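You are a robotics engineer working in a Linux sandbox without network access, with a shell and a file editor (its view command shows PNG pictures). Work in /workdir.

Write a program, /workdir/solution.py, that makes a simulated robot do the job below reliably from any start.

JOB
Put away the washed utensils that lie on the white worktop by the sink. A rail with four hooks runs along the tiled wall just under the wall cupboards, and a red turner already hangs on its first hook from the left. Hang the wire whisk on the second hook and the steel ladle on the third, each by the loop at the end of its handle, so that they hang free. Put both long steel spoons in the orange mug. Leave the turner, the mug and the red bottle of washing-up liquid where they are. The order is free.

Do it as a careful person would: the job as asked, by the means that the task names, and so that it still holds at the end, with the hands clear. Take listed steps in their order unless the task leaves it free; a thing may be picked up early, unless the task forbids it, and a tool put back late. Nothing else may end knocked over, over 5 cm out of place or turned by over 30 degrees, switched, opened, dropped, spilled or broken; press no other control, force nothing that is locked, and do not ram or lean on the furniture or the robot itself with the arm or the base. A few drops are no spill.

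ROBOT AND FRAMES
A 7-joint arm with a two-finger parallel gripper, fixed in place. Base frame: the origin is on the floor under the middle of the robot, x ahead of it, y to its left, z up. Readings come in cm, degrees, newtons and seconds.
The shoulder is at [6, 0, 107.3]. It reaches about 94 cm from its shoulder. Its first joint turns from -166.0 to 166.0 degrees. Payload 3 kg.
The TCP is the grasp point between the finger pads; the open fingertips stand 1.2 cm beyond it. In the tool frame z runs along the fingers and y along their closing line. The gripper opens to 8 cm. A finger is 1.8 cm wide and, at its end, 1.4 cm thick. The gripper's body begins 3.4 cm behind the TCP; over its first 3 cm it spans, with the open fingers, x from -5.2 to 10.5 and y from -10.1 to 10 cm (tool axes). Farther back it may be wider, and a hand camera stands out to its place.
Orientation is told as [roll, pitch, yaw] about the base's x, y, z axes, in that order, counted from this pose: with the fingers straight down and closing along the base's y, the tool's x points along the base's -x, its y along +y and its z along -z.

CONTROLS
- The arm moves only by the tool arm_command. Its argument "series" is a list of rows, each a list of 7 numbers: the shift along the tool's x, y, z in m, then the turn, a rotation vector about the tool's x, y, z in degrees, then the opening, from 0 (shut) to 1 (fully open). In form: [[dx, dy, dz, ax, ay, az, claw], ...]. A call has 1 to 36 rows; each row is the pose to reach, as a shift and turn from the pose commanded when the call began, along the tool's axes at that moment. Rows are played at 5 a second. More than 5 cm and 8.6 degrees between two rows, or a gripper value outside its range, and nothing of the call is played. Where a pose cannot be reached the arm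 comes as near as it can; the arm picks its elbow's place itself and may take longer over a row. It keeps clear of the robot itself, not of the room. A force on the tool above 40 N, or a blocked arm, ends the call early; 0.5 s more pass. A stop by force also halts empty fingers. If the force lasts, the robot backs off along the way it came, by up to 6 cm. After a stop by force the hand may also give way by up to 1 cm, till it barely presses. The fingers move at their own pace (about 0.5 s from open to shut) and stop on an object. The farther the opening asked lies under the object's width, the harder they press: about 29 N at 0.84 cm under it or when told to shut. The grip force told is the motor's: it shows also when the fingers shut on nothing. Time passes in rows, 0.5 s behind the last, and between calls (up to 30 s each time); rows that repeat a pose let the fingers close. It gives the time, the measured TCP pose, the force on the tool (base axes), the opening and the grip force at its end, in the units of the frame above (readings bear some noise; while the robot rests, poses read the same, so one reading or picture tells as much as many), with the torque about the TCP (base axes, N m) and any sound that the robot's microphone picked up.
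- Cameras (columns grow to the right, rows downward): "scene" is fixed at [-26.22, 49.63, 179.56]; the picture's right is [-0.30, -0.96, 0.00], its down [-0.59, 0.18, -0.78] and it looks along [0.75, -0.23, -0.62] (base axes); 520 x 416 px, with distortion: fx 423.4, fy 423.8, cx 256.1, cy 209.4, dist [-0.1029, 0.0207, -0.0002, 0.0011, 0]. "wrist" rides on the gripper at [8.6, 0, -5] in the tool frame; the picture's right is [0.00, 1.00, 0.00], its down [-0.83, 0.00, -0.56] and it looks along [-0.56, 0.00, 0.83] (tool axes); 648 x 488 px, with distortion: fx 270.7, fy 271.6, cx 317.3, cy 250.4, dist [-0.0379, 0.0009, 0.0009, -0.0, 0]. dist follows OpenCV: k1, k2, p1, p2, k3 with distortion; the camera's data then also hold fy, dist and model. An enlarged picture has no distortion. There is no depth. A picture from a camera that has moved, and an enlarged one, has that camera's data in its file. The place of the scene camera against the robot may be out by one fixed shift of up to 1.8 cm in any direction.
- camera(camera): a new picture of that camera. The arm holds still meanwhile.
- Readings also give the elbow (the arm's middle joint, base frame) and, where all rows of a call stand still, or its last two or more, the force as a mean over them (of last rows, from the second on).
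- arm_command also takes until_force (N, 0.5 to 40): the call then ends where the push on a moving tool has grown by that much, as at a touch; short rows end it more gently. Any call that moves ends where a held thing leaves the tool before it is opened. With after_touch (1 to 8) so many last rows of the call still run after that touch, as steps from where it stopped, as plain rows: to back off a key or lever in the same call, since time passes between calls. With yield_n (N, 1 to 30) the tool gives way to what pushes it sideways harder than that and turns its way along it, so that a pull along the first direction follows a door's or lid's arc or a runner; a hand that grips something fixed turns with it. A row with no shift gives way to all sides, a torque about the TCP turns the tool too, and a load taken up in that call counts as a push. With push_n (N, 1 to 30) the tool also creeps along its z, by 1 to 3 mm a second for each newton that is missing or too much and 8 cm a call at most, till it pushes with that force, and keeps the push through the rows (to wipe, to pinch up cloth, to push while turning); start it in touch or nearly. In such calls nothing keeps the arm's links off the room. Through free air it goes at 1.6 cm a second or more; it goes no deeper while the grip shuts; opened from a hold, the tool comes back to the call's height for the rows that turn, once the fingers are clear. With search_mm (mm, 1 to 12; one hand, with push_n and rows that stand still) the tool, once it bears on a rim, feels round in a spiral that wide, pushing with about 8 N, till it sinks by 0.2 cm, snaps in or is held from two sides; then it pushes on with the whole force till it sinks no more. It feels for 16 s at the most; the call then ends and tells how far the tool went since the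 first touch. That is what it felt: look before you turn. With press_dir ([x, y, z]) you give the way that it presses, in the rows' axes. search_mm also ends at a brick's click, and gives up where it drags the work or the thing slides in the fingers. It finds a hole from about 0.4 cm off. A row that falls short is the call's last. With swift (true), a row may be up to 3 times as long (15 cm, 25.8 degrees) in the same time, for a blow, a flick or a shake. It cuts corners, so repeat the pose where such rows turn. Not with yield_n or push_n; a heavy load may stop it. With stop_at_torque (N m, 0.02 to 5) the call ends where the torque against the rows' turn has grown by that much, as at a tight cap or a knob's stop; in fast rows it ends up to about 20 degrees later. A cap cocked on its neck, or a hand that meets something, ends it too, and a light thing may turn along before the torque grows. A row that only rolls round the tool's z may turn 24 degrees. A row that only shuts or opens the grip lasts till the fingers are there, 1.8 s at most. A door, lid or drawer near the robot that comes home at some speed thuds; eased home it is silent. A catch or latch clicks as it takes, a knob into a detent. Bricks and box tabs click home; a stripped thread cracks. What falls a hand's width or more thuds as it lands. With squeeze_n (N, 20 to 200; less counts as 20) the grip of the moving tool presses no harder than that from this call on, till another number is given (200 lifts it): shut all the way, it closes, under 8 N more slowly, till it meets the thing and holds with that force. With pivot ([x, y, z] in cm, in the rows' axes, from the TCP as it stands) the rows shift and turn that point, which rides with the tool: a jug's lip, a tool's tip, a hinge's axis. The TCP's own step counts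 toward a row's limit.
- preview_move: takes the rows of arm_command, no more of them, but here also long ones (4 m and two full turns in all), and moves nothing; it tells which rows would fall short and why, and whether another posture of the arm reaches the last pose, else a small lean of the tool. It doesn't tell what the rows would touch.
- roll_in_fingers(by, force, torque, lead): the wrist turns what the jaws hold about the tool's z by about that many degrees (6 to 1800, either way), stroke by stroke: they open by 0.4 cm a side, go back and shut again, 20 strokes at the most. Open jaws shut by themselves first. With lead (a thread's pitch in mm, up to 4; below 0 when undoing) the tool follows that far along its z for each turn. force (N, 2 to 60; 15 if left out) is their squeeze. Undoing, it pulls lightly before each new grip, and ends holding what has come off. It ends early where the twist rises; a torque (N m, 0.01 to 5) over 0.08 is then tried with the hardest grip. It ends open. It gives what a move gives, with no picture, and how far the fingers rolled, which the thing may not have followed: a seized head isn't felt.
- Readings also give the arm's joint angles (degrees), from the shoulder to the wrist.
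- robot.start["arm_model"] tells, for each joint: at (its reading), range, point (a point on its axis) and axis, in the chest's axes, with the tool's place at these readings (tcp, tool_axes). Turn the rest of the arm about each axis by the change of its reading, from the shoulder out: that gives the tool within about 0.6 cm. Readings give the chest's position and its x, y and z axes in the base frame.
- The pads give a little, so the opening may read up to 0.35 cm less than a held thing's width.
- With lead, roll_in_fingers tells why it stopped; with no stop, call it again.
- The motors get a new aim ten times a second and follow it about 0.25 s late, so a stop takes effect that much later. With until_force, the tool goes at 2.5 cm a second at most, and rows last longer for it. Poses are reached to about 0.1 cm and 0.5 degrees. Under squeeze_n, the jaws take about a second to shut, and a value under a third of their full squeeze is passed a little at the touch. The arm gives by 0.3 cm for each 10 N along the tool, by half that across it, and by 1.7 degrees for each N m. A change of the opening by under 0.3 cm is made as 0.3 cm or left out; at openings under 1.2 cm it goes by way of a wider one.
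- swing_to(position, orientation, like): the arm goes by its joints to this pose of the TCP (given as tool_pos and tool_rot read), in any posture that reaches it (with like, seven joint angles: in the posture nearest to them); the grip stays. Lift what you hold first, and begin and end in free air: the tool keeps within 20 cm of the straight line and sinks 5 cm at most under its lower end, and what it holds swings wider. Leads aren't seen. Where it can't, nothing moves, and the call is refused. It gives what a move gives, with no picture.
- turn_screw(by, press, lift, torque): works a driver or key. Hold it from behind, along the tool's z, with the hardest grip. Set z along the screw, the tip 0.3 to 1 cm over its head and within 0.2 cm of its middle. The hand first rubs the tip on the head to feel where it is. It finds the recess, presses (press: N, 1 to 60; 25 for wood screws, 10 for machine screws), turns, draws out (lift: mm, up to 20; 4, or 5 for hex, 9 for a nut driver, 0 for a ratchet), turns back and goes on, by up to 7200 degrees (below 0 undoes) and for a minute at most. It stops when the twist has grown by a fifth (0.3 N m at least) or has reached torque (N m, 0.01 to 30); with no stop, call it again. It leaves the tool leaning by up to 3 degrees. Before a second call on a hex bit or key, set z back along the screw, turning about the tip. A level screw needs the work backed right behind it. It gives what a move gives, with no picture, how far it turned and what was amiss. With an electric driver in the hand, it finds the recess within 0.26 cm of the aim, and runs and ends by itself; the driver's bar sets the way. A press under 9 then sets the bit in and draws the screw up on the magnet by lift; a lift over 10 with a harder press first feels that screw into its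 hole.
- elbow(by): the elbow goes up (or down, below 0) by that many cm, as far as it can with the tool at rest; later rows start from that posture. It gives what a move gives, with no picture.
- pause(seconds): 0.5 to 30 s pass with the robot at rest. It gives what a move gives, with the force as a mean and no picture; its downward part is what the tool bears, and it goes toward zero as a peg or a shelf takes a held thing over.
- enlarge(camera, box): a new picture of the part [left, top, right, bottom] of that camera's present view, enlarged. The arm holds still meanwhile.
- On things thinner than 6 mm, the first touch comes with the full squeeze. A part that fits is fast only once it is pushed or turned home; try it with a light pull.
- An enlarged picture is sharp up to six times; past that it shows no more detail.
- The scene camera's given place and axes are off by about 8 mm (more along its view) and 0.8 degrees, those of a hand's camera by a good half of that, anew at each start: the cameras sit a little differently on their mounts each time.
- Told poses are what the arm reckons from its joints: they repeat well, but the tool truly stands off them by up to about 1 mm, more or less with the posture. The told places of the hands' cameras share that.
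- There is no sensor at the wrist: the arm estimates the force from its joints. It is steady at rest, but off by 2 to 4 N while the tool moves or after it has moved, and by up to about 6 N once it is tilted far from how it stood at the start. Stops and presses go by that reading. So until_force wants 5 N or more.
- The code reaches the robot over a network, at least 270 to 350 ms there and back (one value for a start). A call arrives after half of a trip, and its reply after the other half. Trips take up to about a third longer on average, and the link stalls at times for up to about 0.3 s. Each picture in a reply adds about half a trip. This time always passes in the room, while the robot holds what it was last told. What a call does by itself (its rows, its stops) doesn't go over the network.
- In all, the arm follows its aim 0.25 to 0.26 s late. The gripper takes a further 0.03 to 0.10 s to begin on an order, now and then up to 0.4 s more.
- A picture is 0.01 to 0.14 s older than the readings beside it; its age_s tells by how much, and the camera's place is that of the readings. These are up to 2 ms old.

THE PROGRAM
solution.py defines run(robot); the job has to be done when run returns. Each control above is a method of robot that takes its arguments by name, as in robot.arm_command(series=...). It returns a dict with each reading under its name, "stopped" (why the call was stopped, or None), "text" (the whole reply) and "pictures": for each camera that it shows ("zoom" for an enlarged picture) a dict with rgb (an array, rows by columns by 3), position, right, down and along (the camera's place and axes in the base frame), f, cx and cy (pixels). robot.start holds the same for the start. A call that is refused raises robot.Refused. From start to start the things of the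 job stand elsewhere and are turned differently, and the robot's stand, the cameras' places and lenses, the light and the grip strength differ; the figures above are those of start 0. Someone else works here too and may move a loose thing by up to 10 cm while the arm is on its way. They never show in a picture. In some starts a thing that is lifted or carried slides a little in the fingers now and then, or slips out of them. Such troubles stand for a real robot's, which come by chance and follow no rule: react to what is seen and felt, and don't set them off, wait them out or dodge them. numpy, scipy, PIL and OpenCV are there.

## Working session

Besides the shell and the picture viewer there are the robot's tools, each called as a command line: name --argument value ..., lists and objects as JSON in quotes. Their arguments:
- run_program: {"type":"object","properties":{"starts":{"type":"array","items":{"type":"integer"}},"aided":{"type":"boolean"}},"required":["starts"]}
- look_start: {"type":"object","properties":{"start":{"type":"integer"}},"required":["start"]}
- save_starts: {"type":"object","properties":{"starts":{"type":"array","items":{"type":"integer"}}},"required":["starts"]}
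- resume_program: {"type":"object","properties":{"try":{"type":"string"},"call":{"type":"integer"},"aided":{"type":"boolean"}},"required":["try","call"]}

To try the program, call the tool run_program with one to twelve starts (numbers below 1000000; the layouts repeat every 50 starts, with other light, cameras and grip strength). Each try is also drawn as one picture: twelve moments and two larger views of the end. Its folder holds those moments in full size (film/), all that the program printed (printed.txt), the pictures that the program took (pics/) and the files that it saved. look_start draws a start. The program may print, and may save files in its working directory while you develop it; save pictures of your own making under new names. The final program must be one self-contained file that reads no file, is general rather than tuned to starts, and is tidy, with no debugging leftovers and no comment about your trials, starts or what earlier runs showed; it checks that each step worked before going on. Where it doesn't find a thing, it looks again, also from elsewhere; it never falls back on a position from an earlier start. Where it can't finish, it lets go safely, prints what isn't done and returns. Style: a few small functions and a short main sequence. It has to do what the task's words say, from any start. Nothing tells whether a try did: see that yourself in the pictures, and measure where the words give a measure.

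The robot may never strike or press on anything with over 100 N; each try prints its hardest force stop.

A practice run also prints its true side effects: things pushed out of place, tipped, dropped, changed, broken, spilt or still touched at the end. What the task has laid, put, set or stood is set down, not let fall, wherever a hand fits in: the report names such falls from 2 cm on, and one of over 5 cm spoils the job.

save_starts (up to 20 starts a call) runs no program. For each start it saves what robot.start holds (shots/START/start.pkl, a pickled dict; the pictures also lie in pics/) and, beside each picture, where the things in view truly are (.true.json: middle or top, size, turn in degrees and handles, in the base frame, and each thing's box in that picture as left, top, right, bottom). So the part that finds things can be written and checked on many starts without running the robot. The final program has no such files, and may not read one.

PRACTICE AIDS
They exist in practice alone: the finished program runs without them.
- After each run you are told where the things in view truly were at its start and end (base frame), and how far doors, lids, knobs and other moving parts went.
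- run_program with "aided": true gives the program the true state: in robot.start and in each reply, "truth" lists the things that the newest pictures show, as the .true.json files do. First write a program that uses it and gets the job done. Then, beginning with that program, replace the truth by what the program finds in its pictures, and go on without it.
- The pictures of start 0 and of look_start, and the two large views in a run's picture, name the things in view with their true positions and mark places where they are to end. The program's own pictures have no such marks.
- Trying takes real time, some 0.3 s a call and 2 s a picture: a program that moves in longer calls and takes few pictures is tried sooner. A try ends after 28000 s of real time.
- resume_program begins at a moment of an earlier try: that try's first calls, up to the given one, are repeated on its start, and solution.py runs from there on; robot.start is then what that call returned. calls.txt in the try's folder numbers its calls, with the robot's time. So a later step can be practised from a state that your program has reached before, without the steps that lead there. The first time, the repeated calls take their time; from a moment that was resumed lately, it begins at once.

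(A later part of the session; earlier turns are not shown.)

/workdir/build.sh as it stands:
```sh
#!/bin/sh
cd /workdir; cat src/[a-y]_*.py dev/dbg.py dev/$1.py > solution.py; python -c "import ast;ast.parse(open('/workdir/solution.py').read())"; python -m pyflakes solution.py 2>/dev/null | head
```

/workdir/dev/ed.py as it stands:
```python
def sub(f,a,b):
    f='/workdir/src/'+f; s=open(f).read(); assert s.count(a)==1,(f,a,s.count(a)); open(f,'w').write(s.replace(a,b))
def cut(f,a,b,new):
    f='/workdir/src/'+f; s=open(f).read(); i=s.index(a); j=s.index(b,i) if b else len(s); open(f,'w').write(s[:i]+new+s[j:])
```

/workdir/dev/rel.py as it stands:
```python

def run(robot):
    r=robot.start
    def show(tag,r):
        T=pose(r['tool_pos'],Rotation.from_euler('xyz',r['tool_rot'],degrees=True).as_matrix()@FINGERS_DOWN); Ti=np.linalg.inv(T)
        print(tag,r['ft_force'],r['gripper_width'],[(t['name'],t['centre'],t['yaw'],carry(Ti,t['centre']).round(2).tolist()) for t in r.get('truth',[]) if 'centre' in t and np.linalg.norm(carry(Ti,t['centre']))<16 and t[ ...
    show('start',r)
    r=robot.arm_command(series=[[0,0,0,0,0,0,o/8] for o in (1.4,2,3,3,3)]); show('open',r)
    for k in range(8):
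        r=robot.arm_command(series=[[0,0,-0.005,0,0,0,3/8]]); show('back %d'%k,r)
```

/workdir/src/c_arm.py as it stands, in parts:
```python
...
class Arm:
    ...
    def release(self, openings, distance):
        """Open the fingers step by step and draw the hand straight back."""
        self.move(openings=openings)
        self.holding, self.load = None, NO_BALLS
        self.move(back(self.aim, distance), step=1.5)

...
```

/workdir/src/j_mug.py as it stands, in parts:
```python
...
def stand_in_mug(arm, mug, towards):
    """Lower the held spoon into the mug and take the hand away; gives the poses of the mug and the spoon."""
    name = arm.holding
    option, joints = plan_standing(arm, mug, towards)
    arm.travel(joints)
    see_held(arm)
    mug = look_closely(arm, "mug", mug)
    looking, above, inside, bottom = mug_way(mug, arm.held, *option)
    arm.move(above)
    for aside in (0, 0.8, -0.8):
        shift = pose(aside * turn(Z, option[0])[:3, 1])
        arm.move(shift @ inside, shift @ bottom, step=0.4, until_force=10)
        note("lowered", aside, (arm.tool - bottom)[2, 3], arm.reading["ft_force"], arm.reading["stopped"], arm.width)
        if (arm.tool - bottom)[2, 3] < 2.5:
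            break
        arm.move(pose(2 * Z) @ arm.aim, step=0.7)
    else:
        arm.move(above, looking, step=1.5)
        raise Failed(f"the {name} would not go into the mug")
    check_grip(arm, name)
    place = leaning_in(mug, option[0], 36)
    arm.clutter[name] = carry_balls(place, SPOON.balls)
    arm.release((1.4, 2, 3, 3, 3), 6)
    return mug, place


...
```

```bash
cd /workdir; sed -i 's/for o in (1.4,2,3,3,3)\]/for o in (1.7,1.7,1.7,1.7)]/; s/for k in range(8):/for k in range(4):/; s/\[\[0,0,-0.005,0,0,0,3\/8\]\]/[[0,0,-0.015,0,0,0,1.7\/8]]/' dev/rel.py; ./build.sh rel; grep -v spot runs/038_start106/log.txt | sed -n '/mug plan/,+9p' | cut -c1-170; diff <(sed -n '/^def mug_way/,/^def see_standing/p' runs/038_start106/solution.py) <(sed -n '/^def mug_way/,/^def see_standing/p' solution.py)
```

```text
[368/975] mug plan (270, 24, 0) 1 [  16.26  -29.21  -19.27  140.86  -45.2    48.07 -112.2 ]
[396/1060] held first spoon 0.60 [ 0.15 -0.19 -0.03 -0.   -2.06 -0.11] 0.77 32
[396/1064] close mug 1.15 [ 0.12  0.19 -0.    0.    0.   -2.1 ] 0.00 33
[406/1090]    TRUE in hand stand_in_mug [-5.16 -0.02  0.99] [ 0.05 -0.04 -0.58]
[406/1090]    TRUE moved stand_in_mug mug [-1.4  1.4  0.1]
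[406/1090] lowered 0 0.16 [0.6, -1.6, 3.6] None 0.77
[410/1098]    TRUE in hand stand_in_mug [-5.41 -0.09  2.43] [-0.24 -0.07  1.44]
[422/1125] stands 0.98 -88.91 [-0.45  0.17  0.39 -0.   -0.56  0.5 ] 34
[447/1173] close second spoon 0.80 [-0.59  0.15 -0.01  0.   -0.   -0.04] 0.00 35
[447/1173] end -0.60 1.00
[462/1212] mug plan (270, 24, 0) 0 [ -18.62  -28.84   11.28  143.26  -24.49   39.17 -126.63]
[488/1280] held second spoon 0.61 [ 0.06 -0.23 -0.07 -0.    0.28  0.16] 0.75 38
[488/1283] close mug 1.19 [ 1.69 -0.18  0.    0.    0.   -0.02] 0.00 39
[498/1309]    TRUE in hand stand_in_mug [-5.11 -0.06  1.05] [-0.01 -0.08 -0.43]
[498/1309]    TRUE moved stand_in_mug mug [-0.8  0.8  0. ]
[498/1309] lowered 0 0.24 [-0.3, -3.5, 6.7] None 0.75
[501/1319]    TRUE in hand stand_in_mug [-5.29 -0.2   2.51] [-0.18 -0.13  1.45]
[514/1346] stands 0.84 -89.75 [-0.15 -0.23  0.63 -0.    1.86 -1.87] 40
[530/1378] hangs whisk 0.75 41
[535/1390] hangs ladle 0.77 42
4c4
<                              @ pose(BOWL * X) @ np.linalg.inv(held) for aside, height in ((0.5, 4.5), (0.8, -2), (1.1, 2.4 - MUG_DEPTH))]
---
>                              @ pose(BOWL * X) @ np.linalg.inv(held) for aside, height in ((0.3, 4.5), (0.5, -2), (0.8, 2.4 - MUG_DEPTH))]
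```

resume_program --try "045_start124" --call 207 --aided true

```text
start 124: the program ran to its end; ended at 390 s after 5 calls; force stops 0; side effects: none; picture: runs/047_start124/film.png
truly, at the start (base frame, cm): long spoon middle [48.8, 42.4, 91.2], turned -133.0 degrees; mug middle [68.7, 58.1, 95.6], turned 168.0 degrees; whisk middle [20.0, 58.4, 93.7], turned 91.0 degrees; second utensil rail hook top [5.0, 91.5, 142.5], turned 0.0 degrees; ladle middle [29.0, 55.0, 95.4], turned -90.0 degrees; third utensil rail hook top [15.0, 91.5, 142.5], turned 0.0 degrees; long spoon middle [49.7, 58.3, 91.2], turned 86.0 degrees
truly, at the end (base frame, cm): long spoon middle [72.1, 54.7, 99.9], turned 25.0 degrees; mug middle [68.7, 58.1, 95.6], turned 168.0 degrees; whisk middle [4.3, 90.4, 128.3], turned 6.0 degrees; second utensil rail hook top [5.0, 91.5, 142.5], turned 0.0 degrees; ladle middle [13.2, 91.9, 127.5], turned 13.0 degrees; third utensil rail hook top [15.0, 91.5, 142.5], turned 0.0 degrees; food waste dryer stop key middle [63.5, 66.8, 98.0], slid to -0.0 (shut 0.0, open 0.2); purifier temperature dial middle [79.5, 54.4, 122.5], turned to -0.0 degrees (shut 0.0, open 120.0); hot water unlock key middle [87.5, 55.1, 119.0], slid to -0.0 (shut 0.0, open 0.2); waste dryer lid middle [61.0, 77.8, 113.8], turned to -0.0 degrees (shut 0.0, open 95.0); purifier full cup key middle [87.5, 55.1, 122.0], slid to -0.0 (shut 0.0, open 0.2); food waste dryer middle [61.0, 78.0, 101.0], turned 0.0 degrees; purifier half cup key middle [87.5, 55.1, 125.0], slid to -0.0 (shut 0.0, open 0.2); washing-up liquid middle [43.0, 88.0, 102.2], turned 0.0 degrees
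truly, parts that move: purifier temperature dial turns from 0 (shut) to 120 (open) degrees: -0 at the start, -0 to -0 on the way, -0 at the end; hot water unlock key slides from 0 (shut) to 2 (open) mm: -0 at the start, -0 to -0 on the way, -0 at the end; purifier full cup key slides from 0 (shut) to 2 (open) mm: -0 at the start, -0 to -0 on the way, -0 at the end; purifier half cup key slides from 0 (shut) to 2 (open) mm: -0 at the start, -0 to -0 on the way, -0 at the end; waste dryer lid turns from 0 (shut) to 95 (open) degrees: -0 at the start, -0 to -0 on the way, -0 at the end; food waste dryer stop key slides from 0 (shut) to 2 (open) mm: -0 at the start, -0 to -0 on the way, -0 at the end
start [-2.3, 0.5, 4.5] 0.74 [('long spoon', [71.6, 55.7, 101.3], 105.0, [-5.05, 0.04, 1.54]), ('mug', [68.7, 58.1, 95.6], 168.0, [-11.65, -0.42, -0.17])]
open [-2.4, 2.0, 0.1] 1.76 [('long spoon', [72.1, 54.7, 99.9], 25.0, [-5.86, 1.61, 1.84]), ('mug', [68.7, 58.1, 95.6], 168.0, [-11.65, -0.41, -0.17])]
back 0 [0.9, 1.9, -0.9] 1.76 [('long spoon', [72.1, 54.7, 99.9], 25.0, [-5.58, 1.46, 3.34]), ('mug', [68.7, 58.1, 95.6], 168.0, [-11.36, -0.58, 1.34])]
back 1 [-0.2, 1.9, -1.6] 1.76 [('long spoon', [72.1, 54.7, 99.9], 25.0, [-5.55, 1.53, 4.86]), ('mug', [68.7, 58.1, 95.6], 168.0, [-11.33, -0.51, 2.85])]
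back 2 [-0.3, 1.7, -0.6] 1.76 [('long spoon', [72.1, 54.7, 99.9], 25.0, [-5.61, 1.55, 6.3]), ('mug', [68.7, 58.1, 95.6], 168.0, [-11.39, -0.48, 4.29])]
back 3 [-0.1, 1.2, -2.6] 1.76 [('long spoon', [72.1, 54.7, 99.9], 25.0, [-5.61, 1.56, 7.85]), ('mug', [68.7, 58.1, 95.6], 168.0, [-11.39, -0.48, 5.85])]
```

```bash
cd /workdir/dev; ./py - <<'E'
from ed import *
sub('j_mug.py',"arm.release((1.4, 2, 3, 3, 3), 6)","arm.release([1.7] * 4, 6)                          # a finger that opens wider can pin the spoon to the rim")
E
cd ..; grep -v spot runs/045_start81/log.txt | sed -n '/hook whisk/,/hangs whisk 0.[5-9]/p' | cut -c1-150 | head -80
```

```text
[94/245] hook whisk 0.73 [  0.15   0.12 142.39] [6, 7]
[106/260] close whisk 0.94 [-0.25  0.18 -0.02  0.01 -0.   -0.08] 0.00 8
[114/271] close whisk 0.58 [-0.26 -0.44 -0.02  0.09 -0.   -1.25] 0.00 10
[114/274] loop 0.65 [-21.67 -10.83  91.93] 17.41 [9, 11]
[135/300] close whisk 0.97 [  0.02  -0.1    0.09 -17.36  -0.39  -0.62] 0.00 12
[140/306] close whisk 0.92 [ -0.     0.02  -0.01 -17.42   0.02   0.13] 0.00 13
[144/310] down [-0.04 -0.07 -0.05  0.13 -0.09 -0.04] [1.0, -0.4, 0.8] None
[146/314] grip 1.97 27.40
[148/317]    TRUE in hand pick [-4.64 -0.21 -1.58  2.9  -0.13  1.61] 
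[150/320]    TRUE in hand pick [-4.76 -0.17 -1.23  2.79 -0.08  1.65] [-0.12  0.04  0.35 -0.11  0.04  0.04]
[150/322] held whisk 1.14 [ 0.   0.2  0.   0.  -0.  -0.3] 1.93 14
[150/322] bar 0.04 1.07
[150/327] plan 69 [array([-86., -51.,  16.]), array([-63., -75.,  -7.])] [  68.09  -32.39    9.98  141.66 -111.61   70.41 -135.47]
[150/327] lead 7
[167/359] held whisk 0.76 [-0.   -0.33 -0.    0.    0.    0.13] 1.91 15
[167/359] bar 0.22 0.67
[172/367]    TRUE in hand come_to_hook [-4.24  0.11 -1.05  3.27  0.08  2.05] [0.52 0.28 0.18 0.48 0.16 0.4 ]
[178/380] hook again 0.44 [ 0.03 -0.1  -0.01] [16, 17, 18]
[178/382] held whisk 0.96 [ 0.   -0.17  0.    0.   -0.   -0.9 ] 1.91 19
[178/382] bar 0.18 0.54
[184/390]    TRUE in hand thread_whisk [-4.14 -0.23 -1.2   3.25  0.39  2.24] [ 0.09 -0.34 -0.16 -0.02  0.32  0.2 ]
[184/390] lowered -0.10 [-1.74  0.04  1.6 ] [-2.7, -2.1, 7.6] None
[186/393] held whisk 0.92 [ 0.    0.07  0.    0.   -0.   -0.43] 1.91 20
[186/393] bar -0.08 0.63
[190/401] lowered -0.40 [-1.76  0.16  0.99] [-0.8, -1.5, 0.6] None
[194/406] tug [-2.66 -0.68  0.55] [-1.6, -1.7, -1.3] None
[195/410] held whisk 1.00 [-0.    0.15 -0.    0.   -0.   -0.96] 1.91 21
[195/410] bar -0.06 0.62
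[200/417] lowered 0.20 [-1.21 -0.17  0.97] [-1.1, -0.3, -0.1] None
[203/422] tug [-2.09 -1.    0.55] [-1.5, -0.6, 0.1] None
[205/426] held whisk 0.70 [-0.   -0.01  0.    0.   -0.   -0.02] 1.91 22
[205/426] bar 0.02 0.55
[209/435] lowered -0.70 [-1.97  0.31  0.96] [-1.8, -0.3, -0.6] None
[213/441]    TRUE in hand thread_whisk [-3.9  -0.02 -1.37  3.16  0.11  2.49] [ 0.24  0.21 -0.17 -0.09 -0.28  0.25]
[213/441] tug [-2.83 -0.56  0.52] [-1.6, 0.1, -1.3] None
[214/445] held whisk 0.67 [ 0.    0.14 -0.   -0.    0.   -0.61] 1.91 23
[214/445] bar 0.00 0.77
[219/452] lowered 0.50 [-0.96 -0.29  0.93] [-2.1, -2.0, -0.8] None
[223/458] tug [-1.84 -1.17  0.55] [-1.8, -1.4, -1.0] None
[224/462] held whisk 0.70 [-0.   -0.17 -0.   -0.    0.    0.3 ] 1.91 24
[224/462] bar -0.10 0.55
[229/469] lowered -1 [-2.45  0.42  1.64] [-0.5, -2.1, 7.5] None
[231/473] held whisk 0.67 [-0.    0.18 -0.   -0.   -0.   -0.14] 1.93 25
[231/473] bar 0.04 0.74
[235/480] lowered 0.80 [-0.7  -0.42  0.92] [-0.8, -3.0, -0.2] None
[239/486] tug [-1.53 -1.28  0.56] [-1.5, -1.4, -0.5] None
[240/490] held whisk 0.74 [ 0.   -0.27 -0.    0.   -0.   -0.07] 1.91 26
[240/490] bar -0.06 0.38
[245/497] lowered -1.30 [-2.47  0.62  0.93] [-1.2, -2.2, -1.0] None
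[248/503] tug [-3.31 -0.26  0.42] [-1.7, -0.4, -1.2] None
[253/510] FAILED the whisk's loop would not go over its hook
[254/512] lay down whisk [-12.   -14.    91.98   0.     4.1    0.  ]
[257/518]    TRUE in hand lay_down [-3.67 -0.08 -1.65  3.2   0.22  2.69] [ 0.23 -0.06 -0.28  0.04  0.11  0.2 ]
[270/539]    TRUE in hand lay_down [-4.07 -0.12 -1.11  3.43 -0.03  2.14] [-0.39 -0.04  0.55  0.23 -0.24 -0.56]
[272/544]    TRUE in hand lay_down [-4.09  0.31 -1.1   3.35  0.18  2.13] [-0.02  0.42  0.   -0.08  0.21 -0.01]
[287/560] hangs whisk 0.07 27
[300/576] hangs whisk 0.10 28
[383/696] hook whisk 0.72 [  0.    -0.19 142.26] [34, 35]
[395/709] close whisk 0.96 [-0.44  0.1  -0.03  0.01  0.   -0.11] 0.00 36
[408/723] close whisk 0.71 [ 0.04 -0.75  0.    0.03  0.   -0.49] 0.00 38
[408/726] loop 0.53 [-11.63 -13.66  92.18] -162.95 [37, 39]
[431/748] close whisk 0.93 [ -0.13  -0.2   -0.16 -16.96   0.11  -1.32] 0.00 40
[436/755] close whisk 0.77 [ -0.     0.09  -0.03 -17.08   0.06   0.42] 0.00 41
[439/758] down [-0.01 -0.05 -0.03 -0.12  0.45  0.04] [2.1, -1.0, -0.3] None
[442/761] grip 1.95 26.60
[443/763]    TRUE in hand pick [-4.6  -0.22 -1.48  2.92 -0.14  1.73] 
[445/768] held whisk 1.04 [ 0.    0.2  -0.    0.   -0.   -0.39] 1.95 42
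[445/768] bar 0.00 0.98
[445/775] plan 107 [array([-86., -39.,   6.]), array([-63., -75.,  -7.])] [  70.01  -25.08   17.56  134.09  -95.83   87.99 -142.25]
[445/775] lead 7
[464/804]    TRUE in hand come_to_hook [-4.53  0.02 -1.28  2.93  0.15  1.77] [0.07 0.24 0.2  0.01 0.28 0.04]
[464/806] held whisk 1.30 [ 0.   -0.22 -0.    0.   -0.   -0.07] 1.93 43
[464/806] bar 0.08 0.74
[474/822] hook again 0.48 [-0.14  0.02  0.05] [44, 45, 46]
[474/824] held whisk 0.88 [ 0.   -0.   -0.    0.   -0.    0.21] 1.93 47
[474/824] bar 0.06 0.89
[479/830] lowered -0.10 [-1.44  0.14  1.09] [-2.4, -2.7, -0.9] None
[481/832] tug [-1.42  0.09  0.96] [-1.5, 1.3, -0.8] stopped in row 4: the force on the tool changed by as much as was asked; the commanded pose now li
[485/839] swung [-4.7, 0.5, 5.0] None
[491/847]    TRUE in hand hang [-2.94 -4.33 -3.24  3.45 -1.85  0.97] [ 1.59 -4.35 -1.95  0.52 -1.99 -0.8 ]
```

```bash
cd /workdir; grep -v spot runs/045_start89/log.txt | sed -n '/hook ladle/,/hangs ladle 0.[5-9]/p' | cut -c1-170 | head -70; grep -v spot runs/045_start85/log.txt | awk -F'[[/]' '$2>470 && $2<640' | cut -c1-170
```

```text
[206/390] hook ladle 0.69 [ -0.03 -10.22 142.42] [21, 22]
[225/419] close ladle 0.98 [ 0.14 -0.   -0.01 -0.04 -0.   -0.42] 0.00 23
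[236/432] close ladle 0.60 [-0.    0.08  0.    0.02  0.    0.23] 0.00 24
[240/436] down [ 0.07  0.01 -0.02 -0.01 -0.   -0.13] [0.4, -0.2, 2.5] None
[243/440] grip 1.12 27.20
[244/442]    TRUE in hand pick [ 4.48 -0.08 -3.3  10.22 -0.01 -1.06] 
[246/448] held ladle 1.02 [-0.    0.15 -0.02 -0.   -0.71  0.61] 1.12 25
[246/448] plan 0 [array([ 83., -62.,  48.]), array([ 83., -62.,  48.])] [ 51.99 -10.77 -31.73 124.67  74.31 109.59  83.66]
[246/448] lead 3
[262/476] STOP come_to_hook the held thing left the tool; the commanded pose is now the measured one [-0.4, -4.1, -1.9] [ 52.8 -10.8 -33.1 127.7  54.1 105.5  30.1]
[262/476]    TRUE in hand come_to_hook [-9.68 -6.94 15.05 -5.56 -8.45 19.45] [-14.16  -6.86  18.34 -15.78  -8.44  20.51]
[262/476] FAILED the arm stopped: the held thing left the tool; the commanded pose is now the measured one
[264/477]    TRUE in hand free_hand [-13.68 -12.23  20.89 -13.15 -15.23  26.23] [-4.   -5.28  5.84 -7.59 -6.78  6.78]
[282/500] hangs whisk 0.72 26
[287/507] hangs ladle 0.09 27
[293/515] hangs ladle 0.10 28
[376/636] hook ladle 0.58 [ -0.1  -10.02 142.3 ] [34, 35]
[395/660] close ladle 0.76 [   1.44    0.16   -0.28 -167.84    0.     -2.45] -84.00 36
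[412/676] righted -84.00 [0.2, 0.0, 1.7] None [-0.03  0.01  0.03]
[417/686] close ladle 0.74 [   0.29    0.52   -0.33 -114.08    9.98   17.46] -115.00 37
[438/705] righted -115.00 [0.4, 0.2, 2.1] None [-0.07  0.03  0.06]
[443/714] close ladle 0.74 [   0.4     2.47   -0.34 -114.11    9.21   17.95] -115.00 38
[465/736] righted -115.00 [0.4, -0.3, 2.0] None [ 0.02 -0.06 -0.03]
[471/746] close ladle 0.79 [   0.1     2.36   -0.31 -114.03   10.9    16.87] -115.00 39
[491/766] righted -115.00 [0.0, -1.0, 0.6] None [0.03 0.06 0.02]
[495/770] FAILED the ladle will not lie on its handle
[507/784] hangs whisk 0.66 40
[586/885] hook ladle 0.64 [  0.03 -10.27 142.42] [45, 46]
[597/901] close ladle 0.82 [-0.06  0.07  0.05  0.03 -0.21  0.36] -30.00 47
[613/914] righted -30.00 [-0.1, -3.2, 11.8] None [0.1  0.03 0.41]
[618/924] close ladle 0.88 [ 0.21 -0.47 -0.02 -0.4   0.   -4.34] 0.00 48
[630/935] close ladle 0.60 [-0.01  0.26  0.    0.15 -0.    1.58] 0.00 49
[634/939] down [-0.06  0.03 -0.22 -0.3  -0.1   0.08] [-0.4, -2.0, 7.1] None
[636/941] grip 1.12 26.40
[638/943]    TRUE in hand pick [ 4.8  -0.4  -2.74 10.3  -0.07 -0.01] 
[640/947] held ladle 0.99 [ 0.   -0.03  0.03  0.   -2.02  0.46] 1.12 50
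[640/949] plan 26 [array([ 79., -66.,  44.]), array([ 75., -72.,  45.])] [ 10.46 -14.11   6.94 132.06  85.91 110.59  82.27]
[640/949] lead 4
[648/960] held ladle 0.91 [-0.    0.15  0.02 -0.    3.56  0.92] 1.12 51
[652/966] held ladle 0.73 [-0.   -0.04 -0.01  0.   -1.02 -0.62] 1.12 52
[661/977] lowered 0 [0.11 0.75 0.98] [-1.8, -5.0, -3.6] stopped in row 14: the force on the tool changed by as much as was asked; the commanded pose now lies on the row's
[661/978] held ladle 0.77 [ 0.    0.07 -0.12  0.   -1.27  0.47] 1.12 53
[664/983]    TRUE in hand hang [ 4.68 -0.35 -2.86 10.35 -0.16 -0.29] [-0.12  0.05 -0.12  0.05 -0.09 -0.28]
[664/983] swung [-2.6, -5.7, -5.5] None
[669/988]    TRUE in hand hang [ 4.65  3.2  -3.55 10.11  1.66 -0.87] [-0.03  3.55 -0.69 -0.25  1.82 -0.58]
[686/1008] hangs ladle 0.77 54
[486/810] held second spoon 1.15 [ 0.03 -0.1   0.   -0.    0.    0.56] 0.77 45
[486/812] close mug 0.83 [ 0.25 -0.07  0.    0.   -0.    0.27] 0.00 46
[496/826] lowered 0 -0.05 [-1.0, 2.1, -3.8] None 0.77
[498/828]    TRUE in hand stand_in_mug [-6.28  0.94  2.68] [-1.04  0.91  1.12]
[512/845] stands 1.05 -142.05 [ 0.11 -0.2   0.55 -0.    1.64 -1.25] 47
[512/845] slide first spoon [-6.  0.  0.] [ -18.35   -0.      0.98  127.28 -127.28   -0.  ] 0
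[524/861] close first spoon 1.14 [ 0.17  0.17  0.    0.    0.   -0.01] 0.00 48
[524/861] end 0.17 1.00
[539/880] slid [1.8, 3.0, 7.1] None
[541/882] FAILED the arm can't get there
[553/895] hangs whisk 0.81 49
[557/900] hangs ladle 0.66 50
[609/970] stands 1.04 -142.00 [ 0.35  0.16  0.53 -0.    1.98  0.  ] 55
[613/974] close first spoon 0.87 [ 0.09  0.38  0.   -0.02 -0.    1.04] 0.00 56
[613/974] end 0.09 1.00
[618/979] close first spoon 0.91 [-0.   -0.02 -0.    0.   -0.   -0.04] 0.00 57
[618/979] end -0.05 0.00
[622/983] down [ 0.06  0.01 -0.16  0.23 -0.14  0.16] [0.2, 0.5, 2.8] None
[624/986] grip 0.74 20.90
[626/988]    TRUE in hand pick [-4.   -0.02  1.36] 
[628/992] held first spoon 1.00 [-0.03 -0.18  0.   -0.    0.   -0.62] 0.74 58
[628/992] mug plan (210, 24, 60) 3 [  19.3   -20.6   -20.39  134.19  -42.37   44.02 -115.74]
[634/1001] held first spoon 1.17 [ 0.08  0.02 -0.   -0.    0.    0.18] 0.74 59
[634/1004] close mug 0.83 [ 0.04 -0.11  0.    0.   -0.   -1.67] 0.00 60
```

```bash
cd /workdir; ./build.sh full; df -h /workdir | tail -1; du -sh runs
```

```text
/dev/vda        252G  5.2G   77G   7% /
3.5G	runs
```

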